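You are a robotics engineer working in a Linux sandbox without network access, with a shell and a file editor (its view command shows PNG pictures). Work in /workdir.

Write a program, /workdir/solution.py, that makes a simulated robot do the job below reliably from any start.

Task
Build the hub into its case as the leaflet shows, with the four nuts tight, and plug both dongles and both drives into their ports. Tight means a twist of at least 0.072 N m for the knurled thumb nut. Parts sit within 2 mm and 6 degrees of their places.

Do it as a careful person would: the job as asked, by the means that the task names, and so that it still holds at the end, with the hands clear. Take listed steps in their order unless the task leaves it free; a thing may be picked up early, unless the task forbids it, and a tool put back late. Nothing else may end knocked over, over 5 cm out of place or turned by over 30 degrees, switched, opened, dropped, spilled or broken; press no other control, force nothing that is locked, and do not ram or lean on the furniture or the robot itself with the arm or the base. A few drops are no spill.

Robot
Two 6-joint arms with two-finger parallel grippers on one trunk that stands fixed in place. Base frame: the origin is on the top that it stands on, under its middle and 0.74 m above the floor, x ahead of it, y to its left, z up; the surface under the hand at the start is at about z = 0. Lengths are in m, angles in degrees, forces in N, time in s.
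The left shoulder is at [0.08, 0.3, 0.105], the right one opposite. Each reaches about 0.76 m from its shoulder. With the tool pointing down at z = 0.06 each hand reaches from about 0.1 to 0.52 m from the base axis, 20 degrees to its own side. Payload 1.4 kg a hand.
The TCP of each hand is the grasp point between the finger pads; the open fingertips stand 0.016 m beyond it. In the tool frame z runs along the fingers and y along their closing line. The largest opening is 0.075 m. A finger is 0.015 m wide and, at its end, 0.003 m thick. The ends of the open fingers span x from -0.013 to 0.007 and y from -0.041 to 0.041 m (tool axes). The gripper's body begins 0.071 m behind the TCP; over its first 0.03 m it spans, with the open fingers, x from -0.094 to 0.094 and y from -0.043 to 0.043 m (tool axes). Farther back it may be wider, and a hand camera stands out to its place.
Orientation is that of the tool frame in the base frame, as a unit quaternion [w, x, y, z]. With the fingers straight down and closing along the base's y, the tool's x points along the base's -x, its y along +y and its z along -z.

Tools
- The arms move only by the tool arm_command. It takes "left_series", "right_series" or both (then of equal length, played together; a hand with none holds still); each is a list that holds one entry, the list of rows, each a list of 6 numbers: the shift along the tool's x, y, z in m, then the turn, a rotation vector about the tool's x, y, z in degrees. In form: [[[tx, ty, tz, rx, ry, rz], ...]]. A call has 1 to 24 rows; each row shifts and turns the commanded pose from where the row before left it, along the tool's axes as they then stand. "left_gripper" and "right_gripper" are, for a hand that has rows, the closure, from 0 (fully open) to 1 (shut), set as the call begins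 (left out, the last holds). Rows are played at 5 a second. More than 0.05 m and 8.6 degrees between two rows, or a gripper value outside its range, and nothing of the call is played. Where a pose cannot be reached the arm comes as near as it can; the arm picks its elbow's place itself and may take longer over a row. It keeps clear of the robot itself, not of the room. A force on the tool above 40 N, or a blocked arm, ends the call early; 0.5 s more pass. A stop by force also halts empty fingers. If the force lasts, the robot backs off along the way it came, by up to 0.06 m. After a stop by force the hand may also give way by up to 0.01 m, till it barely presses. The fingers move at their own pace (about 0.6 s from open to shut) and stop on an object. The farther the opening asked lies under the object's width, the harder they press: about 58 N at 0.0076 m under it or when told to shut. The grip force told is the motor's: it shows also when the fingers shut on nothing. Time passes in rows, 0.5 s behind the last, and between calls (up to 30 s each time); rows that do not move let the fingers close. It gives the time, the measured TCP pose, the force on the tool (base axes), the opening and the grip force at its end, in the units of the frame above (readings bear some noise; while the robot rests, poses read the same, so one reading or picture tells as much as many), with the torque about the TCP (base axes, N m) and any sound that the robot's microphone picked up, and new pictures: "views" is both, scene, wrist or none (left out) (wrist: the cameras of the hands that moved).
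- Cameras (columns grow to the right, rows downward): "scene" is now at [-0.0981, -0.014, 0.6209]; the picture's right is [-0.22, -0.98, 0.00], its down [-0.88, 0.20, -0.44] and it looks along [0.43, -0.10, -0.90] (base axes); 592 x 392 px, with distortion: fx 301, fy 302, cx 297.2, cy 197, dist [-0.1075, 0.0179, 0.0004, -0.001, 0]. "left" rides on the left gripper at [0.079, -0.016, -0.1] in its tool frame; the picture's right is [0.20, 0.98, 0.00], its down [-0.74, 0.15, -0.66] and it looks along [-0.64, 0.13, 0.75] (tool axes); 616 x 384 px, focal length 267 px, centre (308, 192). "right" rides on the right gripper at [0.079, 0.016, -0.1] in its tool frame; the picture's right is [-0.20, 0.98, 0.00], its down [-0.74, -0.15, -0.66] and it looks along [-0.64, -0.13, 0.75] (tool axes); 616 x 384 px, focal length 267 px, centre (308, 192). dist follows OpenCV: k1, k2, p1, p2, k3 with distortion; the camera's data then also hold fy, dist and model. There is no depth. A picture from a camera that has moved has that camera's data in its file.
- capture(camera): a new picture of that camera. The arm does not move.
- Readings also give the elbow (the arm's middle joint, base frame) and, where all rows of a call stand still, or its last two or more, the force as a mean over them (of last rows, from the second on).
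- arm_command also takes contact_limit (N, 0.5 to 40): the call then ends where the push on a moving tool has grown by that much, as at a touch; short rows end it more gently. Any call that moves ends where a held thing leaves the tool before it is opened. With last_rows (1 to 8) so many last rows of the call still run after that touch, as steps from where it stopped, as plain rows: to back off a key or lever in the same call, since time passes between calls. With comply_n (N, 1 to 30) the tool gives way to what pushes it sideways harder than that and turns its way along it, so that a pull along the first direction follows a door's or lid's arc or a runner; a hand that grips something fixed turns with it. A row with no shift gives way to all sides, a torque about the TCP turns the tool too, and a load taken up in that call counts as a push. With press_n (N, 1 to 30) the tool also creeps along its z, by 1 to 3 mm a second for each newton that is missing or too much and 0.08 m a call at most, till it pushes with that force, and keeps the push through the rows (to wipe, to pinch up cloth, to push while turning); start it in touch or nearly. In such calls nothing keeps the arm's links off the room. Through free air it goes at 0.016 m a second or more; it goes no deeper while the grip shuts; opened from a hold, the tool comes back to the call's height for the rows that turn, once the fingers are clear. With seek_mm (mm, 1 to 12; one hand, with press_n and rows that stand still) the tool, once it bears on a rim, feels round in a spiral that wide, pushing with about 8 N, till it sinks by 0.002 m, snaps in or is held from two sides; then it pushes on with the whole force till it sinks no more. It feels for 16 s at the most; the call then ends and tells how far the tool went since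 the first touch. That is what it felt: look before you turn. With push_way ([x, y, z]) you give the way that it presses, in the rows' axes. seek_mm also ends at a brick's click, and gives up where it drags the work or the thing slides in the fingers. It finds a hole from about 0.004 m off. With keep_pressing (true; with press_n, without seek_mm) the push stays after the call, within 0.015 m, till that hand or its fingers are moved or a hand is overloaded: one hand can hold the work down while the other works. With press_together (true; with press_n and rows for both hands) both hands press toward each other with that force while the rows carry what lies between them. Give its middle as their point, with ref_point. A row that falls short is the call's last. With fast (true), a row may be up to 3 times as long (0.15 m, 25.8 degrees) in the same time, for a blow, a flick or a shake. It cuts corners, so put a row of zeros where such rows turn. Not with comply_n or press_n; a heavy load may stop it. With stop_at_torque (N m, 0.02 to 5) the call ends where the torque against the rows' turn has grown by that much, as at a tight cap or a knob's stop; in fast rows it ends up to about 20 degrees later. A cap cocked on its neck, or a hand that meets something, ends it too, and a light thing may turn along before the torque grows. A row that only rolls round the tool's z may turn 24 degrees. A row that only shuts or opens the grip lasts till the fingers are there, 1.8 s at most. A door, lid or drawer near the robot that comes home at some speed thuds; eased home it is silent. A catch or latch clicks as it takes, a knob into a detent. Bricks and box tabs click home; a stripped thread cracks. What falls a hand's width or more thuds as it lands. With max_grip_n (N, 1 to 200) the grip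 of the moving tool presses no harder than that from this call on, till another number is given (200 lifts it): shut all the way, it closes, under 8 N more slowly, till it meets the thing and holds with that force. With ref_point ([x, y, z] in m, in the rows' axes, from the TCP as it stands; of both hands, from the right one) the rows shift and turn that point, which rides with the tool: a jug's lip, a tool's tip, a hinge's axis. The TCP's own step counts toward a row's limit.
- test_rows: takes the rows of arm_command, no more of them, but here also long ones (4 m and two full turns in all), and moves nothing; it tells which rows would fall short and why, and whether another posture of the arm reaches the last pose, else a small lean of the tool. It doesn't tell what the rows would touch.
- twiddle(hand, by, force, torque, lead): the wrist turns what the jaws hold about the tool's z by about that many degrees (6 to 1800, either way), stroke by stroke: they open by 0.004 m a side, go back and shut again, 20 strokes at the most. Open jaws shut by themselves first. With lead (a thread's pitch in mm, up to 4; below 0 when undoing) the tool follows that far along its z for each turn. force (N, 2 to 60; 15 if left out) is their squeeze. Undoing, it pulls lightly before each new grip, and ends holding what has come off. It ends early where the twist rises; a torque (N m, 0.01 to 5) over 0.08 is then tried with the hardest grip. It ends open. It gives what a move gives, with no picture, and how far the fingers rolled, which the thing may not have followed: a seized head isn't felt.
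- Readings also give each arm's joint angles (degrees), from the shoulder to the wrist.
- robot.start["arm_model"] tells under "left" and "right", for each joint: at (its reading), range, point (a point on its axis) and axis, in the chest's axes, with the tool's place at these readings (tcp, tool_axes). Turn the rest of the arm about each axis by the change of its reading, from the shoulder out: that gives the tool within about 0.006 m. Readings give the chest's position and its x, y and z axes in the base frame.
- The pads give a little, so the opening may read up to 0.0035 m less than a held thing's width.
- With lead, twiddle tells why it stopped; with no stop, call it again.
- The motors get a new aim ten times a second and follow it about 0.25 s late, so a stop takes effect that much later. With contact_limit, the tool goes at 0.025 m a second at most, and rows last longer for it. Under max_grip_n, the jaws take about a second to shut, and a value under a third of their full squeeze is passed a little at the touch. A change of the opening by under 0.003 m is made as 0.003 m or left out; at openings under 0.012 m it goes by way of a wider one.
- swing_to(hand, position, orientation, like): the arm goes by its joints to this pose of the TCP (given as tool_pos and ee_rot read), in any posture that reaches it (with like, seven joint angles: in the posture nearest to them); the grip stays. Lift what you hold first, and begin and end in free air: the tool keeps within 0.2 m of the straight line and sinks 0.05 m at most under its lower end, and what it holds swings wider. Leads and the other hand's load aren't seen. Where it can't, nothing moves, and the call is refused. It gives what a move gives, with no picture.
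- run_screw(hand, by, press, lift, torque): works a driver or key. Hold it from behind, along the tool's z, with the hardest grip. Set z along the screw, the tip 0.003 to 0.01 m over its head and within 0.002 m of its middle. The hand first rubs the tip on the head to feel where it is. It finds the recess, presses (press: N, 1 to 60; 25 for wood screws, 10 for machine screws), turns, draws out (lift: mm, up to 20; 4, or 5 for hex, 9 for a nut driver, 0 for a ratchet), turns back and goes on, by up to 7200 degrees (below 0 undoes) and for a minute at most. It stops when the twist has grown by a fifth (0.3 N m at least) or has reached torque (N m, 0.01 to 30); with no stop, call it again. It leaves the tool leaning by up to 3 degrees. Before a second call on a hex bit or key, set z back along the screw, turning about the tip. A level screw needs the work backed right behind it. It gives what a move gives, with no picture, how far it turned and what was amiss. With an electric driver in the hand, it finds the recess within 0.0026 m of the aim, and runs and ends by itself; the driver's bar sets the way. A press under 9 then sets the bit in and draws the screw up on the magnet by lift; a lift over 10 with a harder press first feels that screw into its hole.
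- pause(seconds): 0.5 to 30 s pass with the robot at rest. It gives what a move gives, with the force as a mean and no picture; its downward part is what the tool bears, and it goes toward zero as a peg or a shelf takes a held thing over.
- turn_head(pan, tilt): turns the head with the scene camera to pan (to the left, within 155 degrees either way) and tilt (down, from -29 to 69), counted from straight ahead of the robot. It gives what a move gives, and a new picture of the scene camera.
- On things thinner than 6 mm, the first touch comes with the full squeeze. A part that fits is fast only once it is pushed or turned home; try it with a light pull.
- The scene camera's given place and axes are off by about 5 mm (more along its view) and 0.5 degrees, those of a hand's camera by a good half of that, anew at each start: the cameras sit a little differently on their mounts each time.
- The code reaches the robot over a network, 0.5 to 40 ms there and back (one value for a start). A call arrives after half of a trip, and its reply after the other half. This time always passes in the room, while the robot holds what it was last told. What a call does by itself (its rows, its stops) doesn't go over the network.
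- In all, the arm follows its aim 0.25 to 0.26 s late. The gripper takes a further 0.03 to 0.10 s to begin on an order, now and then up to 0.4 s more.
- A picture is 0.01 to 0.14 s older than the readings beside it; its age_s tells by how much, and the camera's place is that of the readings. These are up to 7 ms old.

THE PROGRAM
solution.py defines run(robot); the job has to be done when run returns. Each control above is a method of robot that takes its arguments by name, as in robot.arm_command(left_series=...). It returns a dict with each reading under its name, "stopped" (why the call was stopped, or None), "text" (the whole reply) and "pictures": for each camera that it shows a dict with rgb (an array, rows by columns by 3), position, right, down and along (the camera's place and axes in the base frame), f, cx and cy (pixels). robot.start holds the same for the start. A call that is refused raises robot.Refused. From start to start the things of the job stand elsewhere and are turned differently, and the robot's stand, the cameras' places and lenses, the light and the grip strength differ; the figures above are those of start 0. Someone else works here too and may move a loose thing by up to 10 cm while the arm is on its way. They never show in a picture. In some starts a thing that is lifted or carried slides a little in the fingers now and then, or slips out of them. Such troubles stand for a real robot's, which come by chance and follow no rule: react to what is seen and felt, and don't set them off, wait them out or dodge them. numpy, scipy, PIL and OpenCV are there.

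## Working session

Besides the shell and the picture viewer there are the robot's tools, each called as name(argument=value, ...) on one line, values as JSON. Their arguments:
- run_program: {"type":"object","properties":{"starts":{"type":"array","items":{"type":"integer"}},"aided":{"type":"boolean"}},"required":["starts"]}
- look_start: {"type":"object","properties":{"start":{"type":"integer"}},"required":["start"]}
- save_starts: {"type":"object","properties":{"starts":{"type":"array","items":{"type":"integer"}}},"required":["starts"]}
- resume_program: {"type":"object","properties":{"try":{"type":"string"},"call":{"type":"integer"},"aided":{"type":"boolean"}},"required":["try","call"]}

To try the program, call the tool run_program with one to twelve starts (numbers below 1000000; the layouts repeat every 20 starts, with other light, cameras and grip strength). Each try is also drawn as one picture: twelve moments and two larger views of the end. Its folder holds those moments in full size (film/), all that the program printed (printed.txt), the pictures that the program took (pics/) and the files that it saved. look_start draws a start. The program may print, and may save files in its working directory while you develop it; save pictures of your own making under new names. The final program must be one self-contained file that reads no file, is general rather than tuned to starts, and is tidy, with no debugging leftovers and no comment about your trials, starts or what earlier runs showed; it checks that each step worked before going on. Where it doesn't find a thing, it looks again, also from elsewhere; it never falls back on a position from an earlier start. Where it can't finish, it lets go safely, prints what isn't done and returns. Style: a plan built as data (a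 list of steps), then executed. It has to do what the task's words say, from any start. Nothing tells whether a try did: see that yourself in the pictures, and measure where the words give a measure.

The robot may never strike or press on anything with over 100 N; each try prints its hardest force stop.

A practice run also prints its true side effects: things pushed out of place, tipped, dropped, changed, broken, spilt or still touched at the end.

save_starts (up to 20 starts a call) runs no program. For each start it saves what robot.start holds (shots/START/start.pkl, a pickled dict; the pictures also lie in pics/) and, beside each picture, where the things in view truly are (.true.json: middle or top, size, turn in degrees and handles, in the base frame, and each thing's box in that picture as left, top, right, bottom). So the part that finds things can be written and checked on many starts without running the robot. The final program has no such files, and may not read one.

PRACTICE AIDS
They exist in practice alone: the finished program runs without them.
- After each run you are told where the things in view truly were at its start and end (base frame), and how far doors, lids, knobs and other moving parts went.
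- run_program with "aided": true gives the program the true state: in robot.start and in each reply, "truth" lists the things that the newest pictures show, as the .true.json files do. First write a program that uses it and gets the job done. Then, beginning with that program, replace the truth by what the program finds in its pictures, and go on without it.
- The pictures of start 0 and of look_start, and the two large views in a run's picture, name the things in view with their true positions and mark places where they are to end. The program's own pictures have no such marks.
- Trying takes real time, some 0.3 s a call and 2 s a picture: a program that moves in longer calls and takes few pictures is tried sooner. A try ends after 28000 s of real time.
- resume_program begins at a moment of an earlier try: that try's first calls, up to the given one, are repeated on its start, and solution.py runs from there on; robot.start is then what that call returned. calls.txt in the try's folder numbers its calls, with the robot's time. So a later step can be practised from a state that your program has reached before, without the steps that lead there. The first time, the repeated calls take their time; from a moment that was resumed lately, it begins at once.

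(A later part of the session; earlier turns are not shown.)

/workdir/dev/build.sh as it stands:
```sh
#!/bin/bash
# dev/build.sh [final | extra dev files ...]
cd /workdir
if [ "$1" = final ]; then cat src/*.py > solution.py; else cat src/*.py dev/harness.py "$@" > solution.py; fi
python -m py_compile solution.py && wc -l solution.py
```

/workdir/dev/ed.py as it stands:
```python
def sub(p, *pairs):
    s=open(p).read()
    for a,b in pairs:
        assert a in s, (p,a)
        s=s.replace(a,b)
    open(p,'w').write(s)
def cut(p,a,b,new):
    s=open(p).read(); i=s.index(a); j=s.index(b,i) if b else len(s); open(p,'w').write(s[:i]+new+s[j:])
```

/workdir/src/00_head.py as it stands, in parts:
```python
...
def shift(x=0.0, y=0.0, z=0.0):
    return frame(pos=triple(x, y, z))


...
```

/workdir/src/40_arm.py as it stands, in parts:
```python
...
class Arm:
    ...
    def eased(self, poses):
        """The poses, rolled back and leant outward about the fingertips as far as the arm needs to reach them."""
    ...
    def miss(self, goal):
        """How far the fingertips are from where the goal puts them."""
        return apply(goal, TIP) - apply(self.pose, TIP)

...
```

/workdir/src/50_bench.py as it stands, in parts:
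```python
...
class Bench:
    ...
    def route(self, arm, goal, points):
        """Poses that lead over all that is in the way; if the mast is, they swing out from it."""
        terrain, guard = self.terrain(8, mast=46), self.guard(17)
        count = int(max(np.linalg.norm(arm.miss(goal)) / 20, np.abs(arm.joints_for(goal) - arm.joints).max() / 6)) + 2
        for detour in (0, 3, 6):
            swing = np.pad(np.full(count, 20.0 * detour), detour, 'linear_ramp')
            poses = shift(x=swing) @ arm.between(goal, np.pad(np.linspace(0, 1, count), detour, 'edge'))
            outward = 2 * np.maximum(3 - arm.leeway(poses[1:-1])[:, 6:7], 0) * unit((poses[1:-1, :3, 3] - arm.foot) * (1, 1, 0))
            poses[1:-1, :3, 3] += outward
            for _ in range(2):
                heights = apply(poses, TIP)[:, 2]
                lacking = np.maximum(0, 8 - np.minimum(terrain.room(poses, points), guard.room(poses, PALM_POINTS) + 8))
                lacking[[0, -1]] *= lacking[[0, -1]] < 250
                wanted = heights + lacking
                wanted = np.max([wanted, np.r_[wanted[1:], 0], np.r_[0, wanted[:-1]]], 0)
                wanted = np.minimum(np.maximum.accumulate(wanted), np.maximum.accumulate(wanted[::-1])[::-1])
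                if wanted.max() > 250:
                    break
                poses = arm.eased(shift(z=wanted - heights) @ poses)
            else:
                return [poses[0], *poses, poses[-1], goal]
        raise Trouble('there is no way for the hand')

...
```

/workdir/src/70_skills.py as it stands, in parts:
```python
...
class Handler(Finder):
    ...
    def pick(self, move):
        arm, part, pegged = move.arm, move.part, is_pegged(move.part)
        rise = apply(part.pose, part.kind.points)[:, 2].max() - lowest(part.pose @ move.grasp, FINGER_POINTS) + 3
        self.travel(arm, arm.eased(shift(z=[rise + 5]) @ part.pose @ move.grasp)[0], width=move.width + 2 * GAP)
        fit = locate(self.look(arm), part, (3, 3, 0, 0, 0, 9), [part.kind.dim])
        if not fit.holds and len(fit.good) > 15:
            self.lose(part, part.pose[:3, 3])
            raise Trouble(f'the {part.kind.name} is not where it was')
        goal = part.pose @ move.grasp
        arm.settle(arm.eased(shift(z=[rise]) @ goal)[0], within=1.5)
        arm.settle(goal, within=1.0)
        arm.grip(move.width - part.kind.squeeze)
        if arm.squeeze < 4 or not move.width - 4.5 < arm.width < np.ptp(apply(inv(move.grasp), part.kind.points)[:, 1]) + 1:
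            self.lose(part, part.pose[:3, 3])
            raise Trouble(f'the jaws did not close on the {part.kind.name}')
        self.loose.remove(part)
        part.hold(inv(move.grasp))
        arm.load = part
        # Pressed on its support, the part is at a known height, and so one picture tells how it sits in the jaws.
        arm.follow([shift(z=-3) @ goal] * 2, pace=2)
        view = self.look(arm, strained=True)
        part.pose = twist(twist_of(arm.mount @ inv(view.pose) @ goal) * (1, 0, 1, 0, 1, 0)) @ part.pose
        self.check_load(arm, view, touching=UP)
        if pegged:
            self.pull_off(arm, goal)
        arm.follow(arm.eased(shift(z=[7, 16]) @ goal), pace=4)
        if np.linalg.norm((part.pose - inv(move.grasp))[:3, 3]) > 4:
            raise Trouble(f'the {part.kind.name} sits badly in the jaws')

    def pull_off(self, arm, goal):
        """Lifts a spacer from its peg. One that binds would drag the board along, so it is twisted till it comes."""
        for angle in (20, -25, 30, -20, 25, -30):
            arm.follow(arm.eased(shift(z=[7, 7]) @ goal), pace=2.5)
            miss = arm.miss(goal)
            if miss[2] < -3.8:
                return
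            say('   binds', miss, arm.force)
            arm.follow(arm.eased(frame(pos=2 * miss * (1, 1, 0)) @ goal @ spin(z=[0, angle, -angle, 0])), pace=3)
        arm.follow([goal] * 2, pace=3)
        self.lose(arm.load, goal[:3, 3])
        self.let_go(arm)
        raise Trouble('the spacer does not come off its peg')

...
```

```bash
cd /workdir; python - <<'E'
exec(open('/workdir/dev/ed.py').read())
sub('src/70_skills.py',("arm.eased(shift(z=[7, 7]) @ goal)","arm.eased(shift(z=[7.5, 7.5]) @ goal)"),("if miss[2] < -3.8:","if miss[2] < -3.5:"),("shift(z=[7, 16]) @ goal","shift(z=[7.5, 16]) @ goal"))
sub('src/50_bench.py',("2 * np.maximum(3 - arm.leeway","2 * np.maximum(6 - arm.leeway"))
E
dev/build.sh
```

```text
1879 solution.py
```

run_program(starts=[45,48,46,52,53,50,56,59,47,40,42,51], aided=true)

```text
start 45: the program ran to its end; ended at 2138 s after 1163 calls; force stops 0; side effects: none; picture: runs/039_start45/film.png
truly, at the start (base frame, m): soldered hub middle [0.321, 0.18, 0.028], turned -90.0 degrees; case cover middle [0.321, -0.09, 0.026], turned -90.0 degrees; knurled thumb nut middle [0.412, -0.196, 0.005], turned -113.0 degrees; knurled thumb nut middle [0.318, -0.131, 0.015], turned -63.0 degrees; knurled thumb nut middle [0.286, -0.047, 0.015], turned 37.0 degrees; knurled thumb nut middle [0.28, -0.079, 0.015], turned 51.0 degrees; short dongle middle [0.399, 0.155, 0.023], turned -90.0 degrees; long drive middle [0.387, -0.11, 0.023], turned -90.0 degrees; short dongle middle [0.399, -0.065, 0.023], turned -90.0 degrees; long drive middle [0.387, 0.2, 0.023], turned -90.0 degrees; yellow towel middle [0.311, 0.431, 0.022], its own corners [[0.363, 0.542, 0.007], [0.267, 0.53, 0.001], [0.25, 0.473, 0.009],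 [0.389, 0.339, 0.001]], 20% lying open; teal t-shirt middle [0.268, -0.529, 0.046], its own corners (two of the hem, then the upper outer ends) [[0.169, -0.486, 0.002], [0.201, -0.505, 0.001], [0.171, -0.569, 0.03], [0.171, -0.554, 0.004]], the middle of its top edge [0.326, -0.55, 0.078], 12% lying open; case bottom middle [0.311, 0.045, 0.043], turned -90.0 degrees; case kit board middle [0.321, 0.045, 0.015], turned -90.0 degrees; hub case leaflet middle [0.591, 0.047, 0.133], turned -91.0 degrees
truly, at the end (base frame, m): soldered hub middle [0.311, 0.044, 0.044], turned -90.0 degrees; case cover middle [0.311, 0.045, 0.055], turned -90.0 degrees; long spacer middle [0.334, 0.068, 0.047], turned 112.0 degrees; knurled thumb nut middle [0.334, 0.068, 0.061], turned -89.0 degrees; knurled thumb nut middle [0.334, 0.021, 0.061], turned -23.0 degrees; knurled thumb nut middle [0.287, 0.022, 0.061], turned 52.0 degrees; knurled thumb nut middle [0.287, 0.068, 0.061], turned 13.0 degrees; short dongle middle [0.299, 0.078, 0.044], turned 180.0 degrees; long drive middle [0.323, 0.09, 0.044], turned 180.0 degrees; short dongle middle [0.323, 0.011, 0.044], turned 0.0 degrees; long drive middle [0.299, -0.001, 0.044], turned 0.0 degrees; teal t-shirt middle [0.268, -0.529, 0.046], its own corners (two of the hem, then the upper outer ends) [[0.169, -0.486, 0.002], [0.201, -0.505, 0.001], [0.171, -0.569, 0.03], [0.171, -0.554, 0.004]], the middle of its top edge [0.326, -0.55, 0.078], 12% lying open; yellow towel middle [0.311, 0.431, 0.022], its own corners [[0.363, 0.542, 0.007], [0.267, 0.53, 0.001], [0.25, 0.473, 0.009], [0.389, 0.339, 0.001]], 20% lying open; case bottom middle [0.311, 0.045, 0.043], turned -90.0 degrees
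[1092] STEP 17 plug_in blue drive [-11.85 -65.5   12.45]

start 48: the program ran to its end; ended at 2295 s after 1234 calls; force stops 0; side effects: none; picture: runs/039_start48/film.png
truly, at the start (base frame, m): soldered hub middle [0.321, 0.23, 0.028], turned -90.0 degrees; case cover middle [0.321, -0.04, 0.026], turned -90.0 degrees; knurled thumb nut middle [0.441, -0.118, 0.015], turned 109.0 degrees; knurled thumb nut middle [0.349, 0.147, 0.015], turned -77.0 degrees; knurled thumb nut middle [0.437, 0.273, 0.015], turned -2.0 degrees; short dongle middle [0.399, 0.205, 0.023], turned -90.0 degrees; long drive middle [0.387, -0.06, 0.023], turned -90.0 degrees; short dongle middle [0.399, -0.015, 0.023], turned -90.0 degrees; long drive middle [0.387, 0.25, 0.023], turned -90.0 degrees; yellow towel middle [0.311, 0.481, 0.022], its own corners [[0.363, 0.592, 0.007], [0.267, 0.58, 0.001], [0.25, 0.523, 0.009], [0.389, 0.389, 0.001]], 20% lying open; teal t-shirt middle [0.268, -0.479, 0.046], its own corners (two of the hem, then the upper outer ends) [[0.169, -0.436, 0.002], [0.201, -0.455, 0.001], [0.171, -0.519, 0.03], [0.171, -0.504, 0.004]], the middle of its top edge [0.326, -0.5, 0.078], 12% lying open; case bottom middle [0.311, 0.095, 0.043], turned -90.0 degrees; case kit board middle [0.321, 0.095, 0.015], turned -90.0 degrees; hub case leaflet middle [0.589, 0.106, 0.133], turned -91.0 degrees
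truly, at the end (base frame, m): soldered hub middle [0.311, 0.096, 0.044], turned -90.0 degrees; case cover middle [0.311, 0.096, 0.055], turned -90.0 degrees; short spacer middle [0.288, 0.073, 0.036], turned 168.0 degrees; long spacer middle [0.287, 0.073, 0.047], turned -89.0 degrees; knurled thumb nut middle [0.288, 0.073, 0.061], turned 29.0 degrees; short dongle middle [0.299, 0.13, 0.044], turned 179.0 degrees; long drive middle [0.323, 0.142, 0.044], turned 180.0 degrees; short dongle middle [0.323, 0.062, 0.044], turned 0.0 degrees; long drive middle [0.299, 0.05, 0.044], turned 0.0 degrees; teal t-shirt middle [0.268, -0.479, 0.046], its own corners (two of the hem, then the upper outer ends) [[0.169, -0.436, 0.002], [0.201, -0.455, 0.001], [0.171, -0.519, 0.03], [0.171, -0.504, 0.004]], the middle of its top edge [0.326, -0.5, 0.078], 12% lying open; yellow towel middle [0.311, 0.481, 0.022], its own corners [[0.363, 0.592, 0.007], [0.267, 0.58, 0.001], [0.25, 0.523, 0.009], [0.389, 0.389, 0.001]], 20% lying open; case bottom middle [0.311, 0.096, 0.043], turned -90.0 degrees; case kit board middle [0.321, 0.096, 0.015], turned -90.0 degrees
[293] RETRY the long spacer sits badly in the jaws
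[1166] STEP 17 plug_in blue drive [-11.85 -65.5   12.45]

start 46: the program ran to its end; ended at 2060 s after 1136 calls; force stops 0; side effects: none; picture: runs/039_start46/film.png
truly, at the start (base frame, m): soldered hub middle [0.371, 0.18, 0.028], turned -90.0 degrees; case cover middle [0.371, -0.09, 0.026], turned -90.0 degrees; knurled thumb nut middle [0.489, 0.065, 0.015], turned 50.0 degrees; knurled thumb nut middle [0.41, 0.129, 0.015], turned -80.0 degrees; knurled thumb nut middle [0.503, 0.11, 0.015], turned 29.0 degrees; short dongle middle [0.449, 0.155, 0.023], turned -90.0 degrees; long drive middle [0.437, -0.11, 0.023], turned -90.0 degrees; short dongle middle [0.449, -0.065, 0.023], turned -90.0 degrees; long drive middle [0.437, 0.2, 0.023], turned -90.0 degrees; yellow towel middle [0.361, 0.431, 0.022], its own corners [[0.413, 0.542, 0.007], [0.317, 0.53, 0.001], [0.3, 0.473, 0.009], [0.439, 0.339, 0.001]], 20% lying open; teal t-shirt middle [0.318, -0.529, 0.046], its own corners (two of the hem, then the upper outer ends) [[0.219, -0.486, 0.002], [0.251, -0.505, 0.001], [0.221, -0.569, 0.03], [0.221, -0.554, 0.004]], the middle of its top edge [0.376, -0.55, 0.078], 12% lying open; case bottom middle [0.361, 0.045, 0.043], turned -90.0 degrees; case kit board middle [0.371, 0.045, 0.015], turned -90.0 degrees; hub case leaflet middle [0.65, 0.035, 0.133], turned -90.0 degrees
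truly, at the end (base frame, m): soldered hub middle [0.36, 0.045, 0.044], turned -90.0 degrees; case cover middle [0.361, 0.045, 0.055], turned -90.0 degrees; long spacer middle [0.337, 0.022, 0.047], turned 156.0 degrees; long spacer middle [0.384, 0.068, 0.047], turned -29.0 degrees; knurled thumb nut middle [0.384, 0.022, 0.061], turned -37.0 degrees; knurled thumb nut middle [0.384, 0.068, 0.061], turned 76.0 degrees; knurled thumb nut middle [0.337, 0.022, 0.061], turned -40.0 degrees; knurled thumb nut middle [0.337, 0.068, 0.061], turned -63.0 degrees; short dongle middle [0.348, 0.079, 0.044], turned -180.0 degrees; long drive middle [0.372, 0.091, 0.044], turned -180.0 degrees; short dongle middle [0.373, 0.011, 0.044], turned 0.0 degrees; long drive middle [0.349, -0.001, 0.044], turned 0.0 degrees; teal t-shirt middle [0.318, -0.529, 0.046], its own corners (two of the hem, then the upper outer ends) [[0.219, -0.486, 0.002], [0.251, -0.505, 0.001], [0.221, -0.569, 0.03], [0.221, -0.554, 0.004]], the middle of its top edge [0.376, -0.55, 0.078], 12% lying open; yellow towel middle [0.361, 0.431, 0.022], its own corners [[0.413, 0.542, 0.007], [0.317, 0.53, 0.001], [0.3, 0.473, 0.009], [0.439, 0.339, 0.001]], 20% lying open; case bottom middle [0.36, 0.045, 0.043], turned -90.0 degrees
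[1070] STEP 17 plug_in blue drive [-11.85 -65.5   12.45]

start 52: the program ran to its end; ended at 2156 s after 1180 calls; force stops 0; side effects: none; picture: runs/039_start52/film.png
truly, at the start (base frame, m): soldered hub middle [0.271, 0.18, 0.028], turned -90.0 degrees; case cover middle [0.271, -0.09, 0.026], turned -90.0 degrees; short dongle middle [0.349, 0.155, 0.023], turned -90.0 degrees; long drive middle [0.337, -0.11, 0.023], turned -90.0 degrees; short dongle middle [0.349, -0.065, 0.023], turned -90.0 degrees; long drive middle [0.337, 0.2, 0.023], turned -90.0 degrees; yellow towel middle [0.261, 0.431, 0.022], its own corners [[0.313, 0.542, 0.007], [0.217, 0.53, 0.001], [0.2, 0.473, 0.009], [0.339, 0.339, 0.001]], 20% lying open; hub case leaflet middle [0.543, 0.069, 0.133], turned -91.0 degrees; teal t-shirt middle [0.218, -0.529, 0.046], its own corners (two of the hem, then the upper outer ends) [[0.119, -0.486, 0.002], [0.151, -0.505, 0.001], [0.121, -0.569, 0.03], [0.121, -0.554, 0.004]], the middle of its top edge [0.276, -0.55, 0.078], 12% lying open; case bottom middle [0.261, 0.045, 0.043], turned -90.0 degrees; case kit board middle [0.271, 0.045, 0.015], turned -90.0 degrees
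truly, at the end (base frame, m): soldered hub middle [0.261, 0.046, 0.044], turned -90.0 degrees; case cover middle [0.261, 0.045, 0.055], turned -90.0 degrees; long spacer middle [0.238, 0.022, 0.047], turned -125.0 degrees; long spacer middle [0.238, 0.069, 0.047], turned -96.0 degrees; knurled thumb nut middle [0.238, 0.022, 0.061], turned 66.0 degrees; knurled thumb nut middle [0.238, 0.069, 0.061], turned -99.0 degrees; short dongle middle [0.249, 0.079, 0.044], turned 180.0 degrees; long drive middle [0.273, 0.091, 0.044], turned 180.0 degrees; short dongle middle [0.273, 0.012, 0.044], turned 0.0 degrees; long drive middle [0.249, 0.0, 0.044], turned 0.0 degrees; teal t-shirt middle [0.218, -0.529, 0.046], its own corners (two of the hem, then the upper outer ends) [[0.119, -0.486, 0.002], [0.151, -0.505, 0.001], [0.121, -0.569, 0.03], [0.121, -0.554, 0.004]], the middle of its top edge [0.276, -0.55, 0.078], 12% lying open; yellow towel middle [0.261, 0.431, 0.022], its own corners [[0.313, 0.542, 0.007], [0.217, 0.53, 0.001], [0.2, 0.473, 0.009], [0.339, 0.339, 0.001]], 20% lying open; case bottom middle [0.261, 0.046, 0.043], turned -90.0 degrees
[1126] RETRY the blue drive is not where it was
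[1100] STEP 17 plug_in blue drive [-11.85 -65.5   12.45]

start 53: the program ran to its end; ended at 0 s after 0 calls; force stops 0; side effects: none; picture: runs/039_start53/film.png
truly, at the start (base frame, m): soldered hub middle [0.371, 0.03, 0.028], turned -90.0 degrees; case cover middle [0.371, -0.24, 0.026], turned -90.0 degrees; knurled thumb nut middle [0.439, -0.163, 0.015], turned 142.0 degrees; knurled thumb nut middle [0.463, 0.15, 0.006], turned 149.0 degrees; short dongle middle [0.449, 0.005, 0.023], turned -90.0 degrees; long drive middle [0.437, -0.26, 0.023], turned -90.0 degrees; short dongle middle [0.449, -0.215, 0.023], turned -90.0 degrees; long drive middle [0.437, 0.05, 0.023], turned -90.0 degrees; yellow towel middle [0.361, 0.281, 0.022], its own corners [[0.413, 0.392, 0.007], [0.317, 0.38, 0.001], [0.3, 0.323, 0.009], [0.439, 0.189, 0.001]], 20% lying open; case bottom middle [0.361, -0.105, 0.043], turned -90.0 degrees; case kit board middle [0.371, -0.105, 0.015], turned -90.0 degrees; hub case leaflet middle [0.638, -0.082, 0.133], turned -90.0 degrees; teal t-shirt middle [0.318, -0.679, 0.046], its own corners (two of the hem, then the upper outer ends) [[0.219, -0.636, 0.002], [0.251, -0.655, 0.001], [0.221, -0.719, 0.03], [0.221, -0.704, 0.004]], the middle of its top edge [0.376, -0.7, 0.078], 12% lying open; blue test lead middle [0.393, 0.72, 0.002]
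truly, at the end (base frame, m): soldered hub middle [0.371, 0.03, 0.028], turned -90.0 degrees; case cover middle [0.371, -0.24, 0.026], turned -90.0 degrees; knurled thumb nut middle [0.439, -0.163, 0.015], turned 142.0 degrees; knurled thumb nut middle [0.463, 0.15, 0.006], turned 149.0 degrees; short dongle middle [0.449, 0.005, 0.023], turned -90.0 degrees; long drive middle [0.437, -0.26, 0.023], turned -90.0 degrees; short dongle middle [0.449, -0.215, 0.023], turned -90.0 degrees; long drive middle [0.437, 0.05, 0.023], turned -90.0 degrees; yellow towel middle [0.361, 0.281, 0.022], its own corners [[0.413, 0.392, 0.007], [0.317, 0.38, 0.001], [0.3, 0.323, 0.009], [0.439, 0.189, 0.001]], 20% lying open; case bottom middle [0.361, -0.105, 0.043], turned -90.0 degrees; case kit board middle [0.371, -0.105, 0.015], turned -90.0 degrees; hub case leaflet middle [0.638, -0.082, 0.133], turned -90.0 degrees; teal t-shirt middle [0.318, -0.679, 0.046], its own corners (two of the hem, then the upper outer ends) [[0.219, -0.636, 0.002], [0.251, -0.655, 0.001], [0.221, -0.719, 0.03], [0.221, -0.704, 0.004]], the middle of its top edge [0.376, -0.7, 0.078], 12% lying open; blue test lead middle [0.393, 0.72, 0.002]
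[0] ENDED the board is not in view

start 50: the program ran to its end; ended at 2419 s after 1297 calls; force stops 0; side effects: none; picture: runs/039_start50/film.png
truly, at the start (base frame, m): soldered hub middle [0.371, 0.13, 0.028], turned -90.0 degrees; case cover middle [0.371, -0.14, 0.026], turned -90.0 degrees; knurled thumb nut middle [0.396, -0.19, 0.015], turned -60.0 degrees; knurled thumb nut middle [0.391, -0.094, 0.015], turned 94.0 degrees; short dongle middle [0.449, 0.105, 0.023], turned -90.0 degrees; long drive middle [0.437, -0.16, 0.023], turned -90.0 degrees; short dongle middle [0.449, -0.115, 0.023], turned -90.0 degrees; long drive middle [0.437, 0.15, 0.023], turned -90.0 degrees; yellow towel middle [0.361, 0.381, 0.022], its own corners [[0.413, 0.492, 0.007], [0.317, 0.48, 0.001], [0.3, 0.423, 0.009], [0.439, 0.289, 0.001]], 20% lying open; teal t-shirt middle [0.318, -0.579, 0.046], its own corners (two of the hem, then the upper outer ends) [[0.219, -0.536, 0.002], [0.251, -0.555, 0.001], [0.221, -0.619, 0.03], [0.221, -0.604, 0.004]], the middle of its top edge [0.376, -0.6, 0.078], 12% lying open; case bottom middle [0.361, -0.005, 0.043], turned -90.0 degrees; case kit board middle [0.371, -0.005, 0.015], turned -90.0 degrees; hub case leaflet middle [0.642, -0.009, 0.133], turned -89.0 degrees
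truly, at the end (base frame, m): soldered hub middle [0.361, -0.005, 0.044], turned -90.0 degrees; case cover middle [0.361, -0.006, 0.055], turned -90.0 degrees; short spacer middle [0.384, 0.018, 0.036], turned -67.0 degrees; long spacer middle [0.384, -0.029, 0.047], turned -67.0 degrees; long spacer middle [0.384, 0.018, 0.047], turned 16.0 degrees; long spacer middle [0.338, 0.018, 0.047], turned -70.0 degrees; short spacer middle [0.338, 0.018, 0.036], turned -30.0 degrees; long spacer middle [0.338, -0.029, 0.047], turned 23.0 degrees; knurled thumb nut middle [0.338, -0.028, 0.061], turned -10.0 degrees; knurled thumb nut middle [0.338, 0.018, 0.061], turned 143.0 degrees; knurled thumb nut middle [0.384, -0.029, 0.061], turned 173.0 degrees; knurled thumb nut middle [0.384, 0.018, 0.061], turned 23.0 degrees; short dongle middle [0.349, 0.029, 0.044], turned -180.0 degrees; long drive middle [0.373, 0.041, 0.044], turned -180.0 degrees; short dongle middle [0.373, -0.039, 0.044], turned 0.0 degrees; long drive middle [0.35, -0.051, 0.044], turned 0.0 degrees
[1255] STEP 17 plug_in blue drive [-11.85 -65.5   12.45]

start 56: the program ran to its end; ended at 2208 s after 1195 calls; force stops 0; side effects: none; picture: runs/039_start56/film.png
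truly, at the start (base frame, m): soldered hub middle [0.321, 0.08, 0.028], turned -90.0 degrees; case cover middle [0.321, -0.19, 0.026], turned -90.0 degrees; knurled thumb nut middle [0.467, -0.097, 0.015], turned 168.0 degrees; short dongle middle [0.399, 0.055, 0.023], turned -90.0 degrees; long drive middle [0.387, -0.21, 0.023], turned -90.0 degrees; short dongle middle [0.399, -0.165, 0.023], turned -90.0 degrees; long drive middle [0.387, 0.1, 0.023], turned -90.0 degrees; yellow towel middle [0.311, 0.331, 0.022], its own corners [[0.363, 0.442, 0.007], [0.267, 0.43, 0.001], [0.25, 0.373, 0.009], [0.389, 0.239, 0.001]], 20% lying open; case bottom middle [0.311, -0.055, 0.043], turned -90.0 degrees; case kit board middle [0.321, -0.055, 0.015], turned -90.0 degrees; hub case leaflet middle [0.586, -0.055, 0.133], turned -90.0 degrees; teal t-shirt middle [0.268, -0.629, 0.046], its own corners (two of the hem, then the upper outer ends) [[0.169, -0.586, 0.002], [0.201, -0.605, 0.001], [0.171, -0.669, 0.03], [0.171, -0.654, 0.004]], the middle of its top edge [0.326, -0.65, 0.078], 12% lying open
truly, at the end (base frame, m): soldered hub middle [0.311, -0.056, 0.044], turned -90.0 degrees; case cover middle [0.311, -0.056, 0.055], turned -90.0 degrees; long spacer middle [0.287, -0.033, 0.047], turned 145.0 degrees; short spacer middle [0.334, -0.033, 0.036], turned -105.0 degrees; long spacer middle [0.334, -0.033, 0.047], turned 20.0 degrees; short spacer middle [0.287, -0.033, 0.036], turned -19.0 degrees; long spacer middle [0.287, -0.08, 0.047], turned -151.0 degrees; long spacer middle [0.334, -0.08, 0.047], turned 8.0 degrees; knurled thumb nut middle [0.334, -0.08, 0.061], turned -142.0 degrees; knurled thumb nut middle [0.287, -0.033, 0.061], turned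 52.0 degrees; knurled thumb nut middle [0.334, -0.033, 0.061], turned -63.0 degrees; short dongle middle [0.299, -0.022, 0.044], turned 179.0 degrees; long drive middle [0.323, -0.01, 0.044], turned 180.0 degrees; short dongle middle [0.323, -0.09, 0.044], turned 0.0 degrees; long drive middle [0.299, -0.102, 0.044], turned 1.0 degrees; teal t-shirt middle [0.268, -0.629, 0.046], its own corners (two of the hem, then the upper outer ends) [[0.169, -0.586, 0.002], [0.201, -0.605, 0.001], [0.171, -0.669, 0.03], [0.171, -0.654, 0.004]], the middle of its top edge [0.326, -0.65, 0.078], 12% lying open
[343] RETRY the long spacer sits badly in the jaws
[1152] STEP 17 plug_in blue drive [-11.85 -65.5   12.45]

start 59: the program ran to its end; ended at 2348 s after 1226 calls; force stops 0; side effects: none; picture: runs/039_start59/film.png
truly, at the start (base frame, m): soldered hub middle [0.371, 0.23, 0.028], turned -90.0 degrees; case cover middle [0.371, -0.04, 0.026], turned -90.0 degrees; knurled thumb nut middle [0.411, 0.322, 0.006], turned 0.0 degrees; knurled thumb nut middle [0.425, 0.15, 0.015], turned -168.0 degrees; knurled thumb nut middle [0.336, 0.175, 0.015], turned 89.0 degrees; short dongle middle [0.449, 0.205, 0.023], turned -90.0 degrees; long drive middle [0.437, -0.06, 0.023], turned -90.0 degrees; short dongle middle [0.449, -0.015, 0.023], turned -90.0 degrees; long drive middle [0.437, 0.25, 0.023], turned -90.0 degrees; teal t-shirt middle [0.318, -0.479, 0.046], its own corners (two of the hem, then the upper outer ends) [[0.219, -0.436, 0.002], [0.251, -0.455, 0.001], [0.221, -0.519, 0.03], [0.221, -0.504, 0.004]], the middle of its top edge [0.376, -0.5, 0.078], 12% lying open; yellow towel middle [0.361, 0.481, 0.022], its own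 corners [[0.413, 0.592, 0.007], [0.317, 0.58, 0.001], [0.3, 0.523, 0.009], [0.439, 0.389, 0.001]], 20% lying open; case bottom middle [0.361, 0.095, 0.043], turned -90.0 degrees; case kit board middle [0.371, 0.095, 0.015], turned -90.0 degrees; hub case leaflet middle [0.636, 0.095, 0.133], turned -90.0 degrees
truly, at the end (base frame, m): soldered hub middle [0.361, 0.096, 0.044], turned -90.0 degrees; case cover middle [0.361, 0.096, 0.055], turned -90.0 degrees; short spacer middle [0.337, 0.073, 0.036], turned 160.0 degrees; long spacer middle [0.337, 0.073, 0.047], turned 24.0 degrees; knurled thumb nut middle [0.384, 0.119, 0.061], turned 23.0 degrees; knurled thumb nut middle [0.384, 0.073, 0.061], turned -174.0 degrees; knurled thumb nut middle [0.337, 0.119, 0.061], turned -115.0 degrees; knurled thumb nut middle [0.337, 0.073, 0.061], turned 100.0 degrees; short dongle middle [0.349, 0.13, 0.044], turned 179.0 degrees; long drive middle [0.373, 0.142, 0.044], turned 179.0 degrees; short dongle middle [0.373, 0.062, 0.044], turned 0.0 degrees; long drive middle [0.349, 0.05, 0.044], turned 0.0 degrees; teal t-shirt middle [0.318, -0.479, 0.046], its own corners (two of the hem, then the upper outer ends) [[0.219, -0.436, 0.002], [0.251, -0.455, 0.001], [0.221, -0.519, 0.03], [0.221, -0.504, 0.004]], the middle of its top edge [0.376, -0.5, 0.078], 12% lying open; yellow towel middle [0.361, 0.481, 0.022], its own corners [[0.413, 0.592, 0.007], [0.317, 0.58, 0.001], [0.3, 0.523, 0.009], [0.439, 0.389, 0.001]], 20% lying open; case bottom middle [0.361, 0.096, 0.043], turned -90.0 degrees; case kit board middle [0.371, 0.096, 0.015], turned -90.0 degrees
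[836] RETRY the nut is not where it was
[1147] STEP 17 plug_in blue drive [-11.85 -65.5   12.45]

start 47: the program ran to its end; ended at 2176 s after 1169 calls; force stops 0; side effects: none; picture: runs/039_start47/film.png
truly, at the start (base frame, m): soldered hub middle [0.371, 0.13, 0.028], turned -90.0 degrees; case cover middle [0.371, -0.14, 0.026], turned -90.0 degrees; knurled thumb nut middle [0.451, 0.207, 0.015], turned -100.0 degrees; short dongle middle [0.449, 0.105, 0.023], turned -90.0 degrees; long drive middle [0.437, -0.16, 0.023], turned -90.0 degrees; short dongle middle [0.449, -0.115, 0.023], turned -90.0 degrees; long drive middle [0.437, 0.15, 0.023], turned -90.0 degrees; yellow towel middle [0.361, 0.381, 0.022], its own corners [[0.413, 0.492, 0.007], [0.317, 0.48, 0.001], [0.3, 0.423, 0.009], [0.439, 0.289, 0.001]], 20% lying open; teal t-shirt middle [0.318, -0.579, 0.046], its own corners (two of the hem, then the upper outer ends) [[0.219, -0.536, 0.002], [0.251, -0.555, 0.001], [0.221, -0.619, 0.03], [0.221, -0.604, 0.004]], the middle of its top edge [0.376, -0.6, 0.078], 12% lying open; case bottom middle [0.361, -0.005, 0.043], turned -90.0 degrees; case kit board middle [0.371, -0.005, 0.015], turned -90.0 degrees; hub case leaflet middle [0.643, -0.021, 0.133], turned -89.0 degrees
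truly, at the end (base frame, m): soldered hub middle [0.361, -0.006, 0.044], turned -91.0 degrees; case cover middle [0.361, -0.006, 0.055], turned -90.0 degrees; short spacer middle [0.384, 0.018, 0.036], turned -68.0 degrees; long spacer middle [0.384, -0.029, 0.047], turned 21.0 degrees; long spacer middle [0.384, 0.017, 0.047], turned -13.0 degrees; long spacer middle [0.338, -0.029, 0.047], turned 79.0 degrees; short spacer middle [0.338, 0.018, 0.036], turned -28.0 degrees; long spacer middle [0.338, 0.018, 0.047], turned 66.0 degrees; knurled thumb nut middle [0.384, 0.018, 0.061], turned -35.0 degrees; knurled thumb nut middle [0.337, 0.018, 0.061], turned -171.0 degrees; knurled thumb nut middle [0.384, -0.029, 0.061], turned -21.0 degrees; knurled thumb nut middle [0.337, -0.029, 0.061], turned -70.0 degrees; short dongle middle [0.349, 0.028, 0.044], turned 179.0 degrees; long drive middle [0.373, 0.04, 0.044], turned 179.0 degrees; short dongle middle [0.373, -0.04, 0.044], turned -1.0 degrees; long drive middle [0.35, -0.051, 0.044], turned 1.0 degrees
[1122] STEP 17 plug_in blue drive [-11.85 -65.5   12.45]

start 40: the program ran to its end; ended at 2218 s after 1203 calls; force stops 0; side effects: none; picture: runs/039_start40/film.png
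truly, at the start (base frame, m): soldered hub middle [0.321, 0.18, 0.028], turned -90.0 degrees; case cover middle [0.321, -0.09, 0.026], turned -90.0 degrees; knurled thumb nut middle [0.428, 0.233, 0.015], turned 5.0 degrees; knurled thumb nut middle [0.441, 0.162, 0.015], turned -59.0 degrees; short dongle middle [0.399, 0.155, 0.023], turned -90.0 degrees; long drive middle [0.387, -0.11, 0.023], turned -90.0 degrees; short dongle middle [0.399, -0.065, 0.023], turned -90.0 degrees; long drive middle [0.387, 0.2, 0.023], turned -90.0 degrees; yellow towel middle [0.311, 0.431, 0.022], its own corners [[0.363, 0.542, 0.007], [0.267, 0.53, 0.001], [0.25, 0.473, 0.009], [0.389, 0.339, 0.001]], 20% lying open; teal t-shirt middle [0.268, -0.529, 0.046], its own corners (two of the hem, then the upper outer ends) [[0.169, -0.486, 0.002], [0.201, -0.505, 0.001], [0.171, -0.569, 0.03], [0.171, -0.554, 0.004]], the middle of its top edge [0.326, -0.55, 0.078], 12% lying open; case bottom middle [0.311, 0.045, 0.043], turned -90.0 degrees; case kit board middle [0.321, 0.045, 0.015], turned -90.0 degrees; hub case leaflet middle [0.593, 0.047, 0.133], turned -91.0 degrees
truly, at the end (base frame, m): soldered hub middle [0.311, 0.046, 0.044], turned -90.0 degrees; case cover middle [0.311, 0.046, 0.055], turned -90.0 degrees; long spacer middle [0.334, 0.069, 0.047], turned 4.0 degrees; knurled thumb nut middle [0.287, 0.023, 0.061], turned 36.0 degrees; knurled thumb nut middle [0.334, 0.07, 0.061], turned -66.0 degrees; knurled thumb nut middle [0.287, 0.07, 0.061], turned -80.0 degrees; short dongle middle [0.299, 0.08, 0.044], turned 180.0 degrees; long drive middle [0.323, 0.092, 0.044], turned 180.0 degrees; short dongle middle [0.323, 0.012, 0.044], turned 0.0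 degrees; long drive middle [0.299, 0.0, 0.044], turned 1.0 degrees; teal t-shirt middle [0.268, -0.529, 0.046], its own corners (two of the hem, then the upper outer ends) [[0.169, -0.486, 0.002], [0.201, -0.505, 0.001], [0.171, -0.569, 0.03], [0.171, -0.554, 0.004]], the middle of its top edge [0.326, -0.55, 0.078], 12% lying open; yellow towel middle [0.311, 0.431, 0.022], its own corners [[0.363, 0.542, 0.007], [0.267, 0.53, 0.001], [0.25, 0.473, 0.009], [0.389, 0.339, 0.001]], 20% lying open; case bottom middle [0.31, 0.046, 0.043], turned -90.0 degrees
[698] RETRY the nut is not where it was
[1138] STEP 17 plug_in blue drive [-11.85 -65.5   12.45]

start 42: the program ran to its end; ended at 2169 s after 1181 calls; force stops 0; side effects: none; picture: runs/039_start42/film.png
truly, at the start (base frame, m): soldered hub middle [0.321, 0.08, 0.028], turned -90.0 degrees; case cover middle [0.321, -0.19, 0.026], turned -90.0 degrees; long spacer middle [0.146, 0.08, 0.006], turned -125.0 degrees; knurled thumb nut middle [0.463, -0.164, 0.015], turned -32.0 degrees; knurled thumb nut middle [0.37, -0.049, 0.015], turned 147.0 degrees; knurled thumb nut middle [0.439, 0.161, 0.015], turned 110.0 degrees; knurled thumb nut middle [0.438, 0.032, 0.015], turned -108.0 degrees; short dongle middle [0.399, 0.055, 0.023], turned -90.0 degrees; long drive middle [0.387, -0.21, 0.023], turned -90.0 degrees; short dongle middle [0.399, -0.165, 0.023], turned -90.0 degrees; long drive middle [0.387, 0.1, 0.023], turned -90.0 degrees; yellow towel middle [0.311, 0.331, 0.022], its own corners [[0.363, 0.442, 0.007], [0.267, 0.43, 0.001], [0.25, 0.373, 0.009], [0.389, 0.239, 0.001]], 20% lying open; case bottom middle [0.311, -0.055, 0.043], turned -90.0 degrees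; case kit board middle [0.321, -0.055, 0.015], turned -90.0 degrees; hub case leaflet middle [0.597, -0.032, 0.133], turned -90.0 degrees; teal t-shirt middle [0.268, -0.629, 0.046], its own corners (two of the hem, then the upper outer ends) [[0.169, -0.586, 0.002], [0.201, -0.605, 0.001], [0.171, -0.669, 0.03], [0.171, -0.654, 0.004]], the middle of its top edge [0.326, -0.65, 0.078], 12% lying open
truly, at the end (base frame, m): soldered hub middle [0.311, -0.056, 0.044], turned -90.0 degrees; case cover middle [0.311, -0.056, 0.055], turned -90.0 degrees; long spacer middle [0.287, -0.079, 0.047], turned -66.0 degrees; short spacer middle [0.334, -0.033, 0.036], turned -28.0 degrees; long spacer middle [0.334, -0.079, 0.047], turned -170.0 degrees; short spacer middle [0.287, -0.033, 0.036], turned -18.0 degrees; long spacer middle [0.287, -0.033, 0.047], turned 2.0 degrees; long spacer middle [0.334, -0.032, 0.047], turned -50.0 degrees; knurled thumb nut middle [0.287, -0.032, 0.061], turned 3.0 degrees; knurled thumb nut middle [0.287, -0.079, 0.061], turned -171.0 degrees; knurled thumb nut middle [0.334, -0.033, 0.061], turned 96.0 degrees; knurled thumb nut middle [0.334, -0.079, 0.061], turned 65.0 degrees; short dongle middle [0.299, -0.022, 0.044], turned 180.0 degrees; long drive middle [0.323, -0.01, 0.044], turned -180.0 degrees; short dongle middle [0.323, -0.089, 0.044], turned 0.0 degrees; long drive middle [0.299, -0.101, 0.044], turned 0.0 degrees
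[1126] STEP 17 plug_in blue drive [-11.85 -65.5   12.45]

start 51: the program ran to its end; ended at 2155 s after 1177 calls; force stops 0; side effects: none; picture: runs/039_start51/film.png
truly, at the start (base frame, m): soldered hub middle [0.271, 0.08, 0.028], turned -90.0 degrees; case cover middle [0.271, -0.19, 0.026], turned -90.0 degrees; knurled thumb nut middle [0.262, -0.134, 0.015], turned -104.0 degrees; knurled thumb nut middle [0.406, -0.247, 0.015], turned -22.0 degrees; short dongle middle [0.349, 0.055, 0.023], turned -90.0 degrees; long drive middle [0.337, -0.21, 0.023], turned -90.0 degrees; short dongle middle [0.349, -0.165, 0.023], turned -90.0 degrees; long drive middle [0.337, 0.1, 0.023], turned -90.0 degrees; yellow towel middle [0.261, 0.331, 0.022], its own corners [[0.313, 0.442, 0.007], [0.217, 0.43, 0.001], [0.2, 0.373, 0.009], [0.339, 0.239, 0.001]], 20% lying open; hub case leaflet middle [0.536, -0.061, 0.133], turned -91.0 degrees; case bottom middle [0.261, -0.055, 0.043], turned -90.0 degrees; case kit board middle [0.271, -0.055, 0.015], turned -90.0 degrees; teal t-shirt middle [0.218, -0.629, 0.046], its own corners (two of the hem, then the upper outer ends) [[0.119, -0.586, 0.002], [0.151, -0.605, 0.001], [0.121, -0.669, 0.03], [0.121, -0.654, 0.004]], the middle of its top edge [0.276, -0.65, 0.078], 12% lying open
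truly, at the end (base frame, m): soldered hub middle [0.26, -0.056, 0.044], turned -90.0 degrees; case cover middle [0.261, -0.056, 0.055], turned -90.0 degrees; short spacer middle [0.284, -0.033, 0.036], turned -30.0 degrees; long spacer middle [0.284, -0.033, 0.047], turned -96.0 degrees; long spacer middle [0.237, -0.032, 0.047], turned -110.0 degrees; short spacer middle [0.237, -0.033, 0.036], turned -101.0 degrees; long spacer middle [0.284, -0.079, 0.047], turned 158.0 degrees; knurled thumb nut middle [0.237, -0.033, 0.061], turned 98.0 degrees; knurled thumb nut middle [0.284, -0.079, 0.061], turned -63.0 degrees; knurled thumb nut middle [0.237, -0.079, 0.061], turned 162.0 degrees; knurled thumb nut middle [0.284, -0.033, 0.061], turned 6.0 degrees; short dongle middle [0.248, -0.022, 0.044], turned -180.0 degrees; long drive middle [0.272, -0.01, 0.044], turned 180.0 degrees; short dongle middle [0.273, -0.09, 0.044], turned 0.0 degrees; long drive middle [0.249, -0.102, 0.044], turned 1.0 degrees; yellow towel middle [0.261, 0.331, 0.022], its own corners [[0.313, 0.442, 0.007], [0.217, 0.43, 0.001], [0.2, 0.373, 0.009], [0.339, 0.239, 0.001]], 20% lying open
[632] RETRY the nut is not where it was
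[1132] STEP 17 plug_in blue drive [-11.85 -65.5   12.45]
```

```bash
cd /workdir; ls runs/039_start53 runs/039_start53/pics; ls shots | head -50 | tr '\n' ' '; sed -n '1,/^class Fit/p' src/30_view.py
```

```text
runs/039_start53:
film
film.png
log.txt
pics
printed.txt
rec.pkl
solution.py

runs/039_start53/pics:
000_left.json
000_left.png
000_right.json
000_right.png
000_scene.json
000_scene.png
0 1 10 11 12 13 14 15 16 17 18 19 2 3 4 5 6 7 8 9 
# ---------------------------------------------------------------- pictures


def tone(rgb):
    """Log brightness and two log colour ratios: their differences do not depend on the light."""
    logs = np.log(np.asarray(rgb, np.float32) + 12)
    return np.stack([logs.mean(-1), logs[..., 0] - logs[..., 1], logs[..., 2] - logs[..., 1]], -1)


GAMMA = 2.0
TONE_TRUST = 1 / np.array([0.3, 0.12, 0.12]) ** 2


class Outline:
    """Points on the visible edges of bodies, each with the change of tone expected across it."""

    def __init__(self, owner, points, along, contrast, side):
        self.owner, self.points, self.along, self.contrast, self.side = owner, points, along, contrast, side

    def pick(self, keep):
        return Outline(*(field[keep] for field in (self.owner, self.points, self.along, self.contrast, self.side)))


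class View:
    """One picture, with the camera's pose in the world and (for a hand camera) on its tool."""

    def __init__(self, picture, pose=None, mount=None):
        self.rgb = np.asarray(picture['rgb'], np.float32)
        self.size = np.array(self.rgb.shape[1::-1])
        self.focal = np.array([picture['f'], picture.get('fy', picture['f'])])
        self.centre = np.array([picture['cx'], picture['cy']]) - 0.5
        if np.any(picture.get('dist', 0)):
            lens = np.array([[self.focal[0], 0, self.centre[0]], [0, self.focal[1], self.centre[1]], [0, 0, 1]])
            self.rgb = cv2.undistort(self.rgb, lens, np.array(picture['dist'], float))
        axes = Rotation.from_matrix(np.c_[picture['right'], picture['down'], picture['along']]).as_matrix()
        self.given = frame(axes, 1000 * np.array(picture['position']))
        self.pose = self.given if pose is None else pose
        self.mount, self.placed, self.bodies = mount, False, []

    def relative(self, body):
        return inv(self.mount if body.held else self.pose) @ body.pose

    def pixels(self, points):
        return points[..., :2] / np.maximum(points[..., 2:], 1e-3) * self.focal + self.centre

    def rays(self, pixels):
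        return np.concatenate([(pixels - self.centre) / self.focal, np.ones(pixels.shape[:-1] + (1,))], -1)

    def on_level(self, pixels, height):
        """Where the pixels' rays meet a level plane."""
        rays = self.rays(pixels) @ self.pose[:3, :3].T
        return self.pose[:3, 3] + rays * (height - self.pose[2, 3]) / np.minimum(rays[..., 2:], -1e-6)

    def inside(self, pixels, margin=0):
        return np.all((pixels >= margin) & (pixels <= self.size - 1 - margin), axis=-1)

    def sample(self, pixels, image=None):
        pixels = pixels.astype(np.float32)
        image = self.rgb if image is None else image
        return cv2.remap(image, pixels[..., 0], pixels[..., 1], cv2.INTER_LINEAR, borderMode=cv2.BORDER_REPLICATE)

    def cast(self, bodies, pixels):
        """Depth, colour and index of the body that the model shows at each pixel."""
        depth, colour, owner = np.full(len(pixels), np.inf), np.zeros((len(pixels), 3)), np.full(len(pixels), -1)
        rays, (u, v) = self.rays(pixels), pixels.T.copy()
        for index, body in enumerate(bodies):
            pose = self.relative(body)
            origin = inv(pose)[:3, 3]
            for solid in body.solids:
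                corners = apply(pose, solid.points)
                if corners[:, 2].max() < 1:
                    continue
                near = np.arange(len(pixels))
                if corners[:, 2].min() > 1:
                    spots = self.pixels(corners)
                    (left, top), (right, bottom) = spots.min(0), spots.max(0)
                    near = np.flatnonzero((u >= left) & (u <= right) & (v >= top) & (v <= bottom))
                if len(near):
                    found, paint = solid.cast(origin, rays[near] @ pose[:3, :3])
                    nearer = found < depth[near]
                    near = near[nearer]
                    depth[near], colour[near], owner[near] = found[nearer], paint[nearer], index
        return depth, colour, owner

    def outline(self, bodies, wanted, spacing=3.0, gap=2.0):
        """The edges of the `wanted` bodies that should show clearly, given all `bodies`."""
        parts = []
        for index, body in enumerate(bodies):
            if body not in wanted:
                continue
            pose = self.relative(body)
            origin = inv(pose)[:3, 3]
            ends = []
            for solid in body.solids:
                if solid.sharp:
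                    front = (solid.planes[:, :3] @ origin + solid.planes[:, 3] > 0)[solid.sides]
                    ends.append(solid.ends[(front[:, 0] != front[:, 1]) | (front.all(1) & solid.painted)])
            if not ends:
                continue
            ends = np.concatenate(ends)
            along = ends[:, 1] - ends[:, 0]
            cuts = np.ceil(np.linalg.norm(along, axis=1) / 12).astype(int)
            edge = np.repeat(np.arange(len(ends)), cuts)
            along = along[edge] / cuts[edge, None]
            first = ends[edge, 0] + along * (np.arange(len(edge)) - (np.cumsum(cuts) - cuts)[edge])[:, None]
            a, b = apply(pose, first), apply(pose, first + along)
            length = np.linalg.norm(self.pixels(a) - self.pixels(b), axis=1)
            length *= (np.minimum(a[:, 2], b[:, 2]) > 15) & self.inside(self.pixels((a + b) / 2), -40)
            total = np.cumsum(length)
            marks = np.arange(spacing / 2, total[-1], spacing)
            edge = np.searchsorted(total, marks)
            points = first[edge] + along[edge] * (1 - (total[edge] - marks) / length[edge])[:, None]
            parts.append((np.full(len(edge), index), points, unit(along[edge])))
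        if not parts:
            parts = [(np.zeros(0, int), np.zeros((0, 3)), np.zeros((0, 3)))]
        owner, points, along = (np.concatenate(field) for field in zip(*parts))
        line = Outline(owner, points, along, np.zeros((len(owner), 3)), np.ones(len(owner)))
        spots, normals, placed = self.place(bodies, line)
        offsets = np.array([-gap, -0.3, 0.3, gap])
        probes = spots[:, None] + offsets[:, None] * normals[:, None]
        depth, colour, _ = self.cast(bodies, probes.reshape(-1, 2))
        depth, colour = depth.reshape(-1, 4) - placed[:, 2:], colour.reshape(-1, 4, 3)
        line.contrast = tone(colour[:, 2]) - tone(colour[:, 1])
        line.side = np.where(np.abs(depth[:, 1]) < np.abs(depth[:, 2]), 1.0, -1.0)
        seen = (depth[:, 1:3].min(1) > -1.5) & (np.abs(depth[:, 1:3]).min(1) < 2.5) & np.isfinite(depth).all(1)
        clean = np.all((colour[:, 0] == colour[:, 1]) & (colour[:, 2] == colour[:, 3]), axis=1)
        return line.pick(seen & clean & (line.contrast ** 2 @ TONE_TRUST > 1.35) & self.inside(spots, 3))

    def place(self, bodies, line):
        """Where the outline's points fall in the picture, the normals there, and the points in camera axes."""
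        poses = np.array([self.relative(body) for body in bodies])[line.owner]
        points = np.einsum('nij,nj->ni', poses[:, :3, :3], line.points) + poses[:, :3, 3]
        spots = self.pixels(points)
        tangent = unit(self.pixels(points + 0.1 * np.einsum('nij,nj->ni', poses[:, :3, :3], line.along)) - spots)
        return spots, tangent[:, ::-1] * (1, -1), points

    def edges(self, spots, normals, contrast, reach):
        """How far along each normal the expected edge lies, and how clear it is (0 to 1)."""
        if not len(spots):
            return np.zeros(0), np.zeros(0)
        steps = np.arange(-reach - 3, reach + 3.01, 0.5)
        probes = spots[:, None] + steps[:, None] * normals[:, None]
        aside = (normals[:, ::-1] * (0.7, -0.7))[:, None]
        profile = (self.sample(probes - aside) + self.sample(probes + aside)) / 2
        tones = tone(profile)
        change = tones[:, 8:-4] - tones[:, 4:-8]
        match = np.einsum('nsk,nk->ns', change, contrast * TONE_TRUST) / (contrast ** 2 @ TONE_TRUST)[:, None]
        peak = np.zeros(match.shape, bool)
        peak[:, 1:-1] = (match[:, 1:-1] >= match[:, :-2]) & (match[:, 1:-1] > match[:, 2:])
        merit = np.clip(match, 0, 0.6) * peak * np.exp(-0.5 * (steps[6:-6] / reach) ** 2)
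        best, rows = merit.argmax(1), np.arange(len(spots))
        window = np.maximum(profile[rows[:, None], best[:, None] + np.arange(2, 11)], 0) ** GAMMA
        slope = np.einsum('nsk,nk->ns', np.diff(window, axis=1), window[:, -2] - window[:, 1])
        slope = np.maximum(slope - 0.2 * slope.max(1, keepdims=True), 0) + 1e-9
        offset = steps[best + 6] + slope @ np.arange(-1.75, 2, 0.5) / slope.sum(1)
        clear = np.clip(match[rows, best] * peak[rows, best] / 0.3 - 0.4, 0, 1)
        return offset, clear * self.inside(spots + offset[:, None] * normals, 2)

    def agreement(self, spots, normals, contrast, blur):
        """How well the picture shows the expected edges at spots (trials by points), up to 1 for each."""
        tones = tone(cv2.GaussianBlur(self.rgb, (0, 0), blur))
        change = self.sample(spots + 1.7 * blur * normals, tones) - self.sample(spots - 1.7 * blur * normals, tones)
        match = np.einsum('tnk,nk->tn', change, contrast * TONE_TRUST) / (contrast ** 2 @ TONE_TRUST)
        return np.clip(match / 0.6, -0.3, 1) * self.inside(spots, 2)


class Fit:
```

save_starts(starts=[53,73,93,113,133,153,173,193,61,62,63,64,65,66,67,68,69,70,71,72])

```text
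shots/53: start.pkl, pics/000_scene.true.json, pics/000_right.true.json, pics/000_left.true.json
shots/73: start.pkl, pics/000_scene.true.json, pics/000_right.true.json, pics/000_left.true.json
shots/93: start.pkl, pics/000_scene.true.json, pics/000_right.true.json, pics/000_left.true.json
shots/113: start.pkl, pics/000_scene.true.json, pics/000_right.true.json, pics/000_left.true.json
shots/133: start.pkl, pics/000_scene.true.json, pics/000_right.true.json, pics/000_left.true.json
shots/153: start.pkl, pics/000_scene.true.json, pics/000_right.true.json, pics/000_left.true.json
shots/173: start.pkl, pics/000_scene.true.json, pics/000_right.true.json, pics/000_left.true.json
shots/193: start.pkl, pics/000_scene.true.json, pics/000_right.true.json, pics/000_left.true.json
shots/61: start.pkl, pics/000_scene.true.json, pics/000_right.true.json, pics/000_left.true.json
shots/62: start.pkl, pics/000_scene.true.json, pics/000_right.true.json, pics/000_left.true.json
shots/63: start.pkl, pics/000_scene.true.json, pics/000_right.true.json, pics/000_left.true.json
shots/64: start.pkl, pics/000_scene.true.json, pics/000_right.true.json, pics/000_left.true.json
shots/65: start.pkl, pics/000_scene.true.json, pics/000_right.true.json, pics/000_left.true.json
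shots/66: start.pkl, pics/000_scene.true.json, pics/000_right.true.json, pics/000_left.true.json
shots/67: start.pkl, pics/000_scene.true.json, pics/000_right.true.json, pics/000_left.true.json
shots/68: start.pkl, pics/000_scene.true.json, pics/000_right.true.json, pics/000_left.true.json
shots/69: start.pkl, pics/000_scene.true.json, pics/000_right.true.json, pics/000_left.true.json
shots/70: start.pkl, pics/000_scene.true.json, pics/000_right.true.json, pics/000_left.true.json
shots/71: start.pkl, pics/000_scene.true.json, pics/000_right.true.json, pics/000_left.true.json
shots/72: start.pkl, pics/000_scene.true.json, pics/000_right.true.json, pics/000_left.true.json
```

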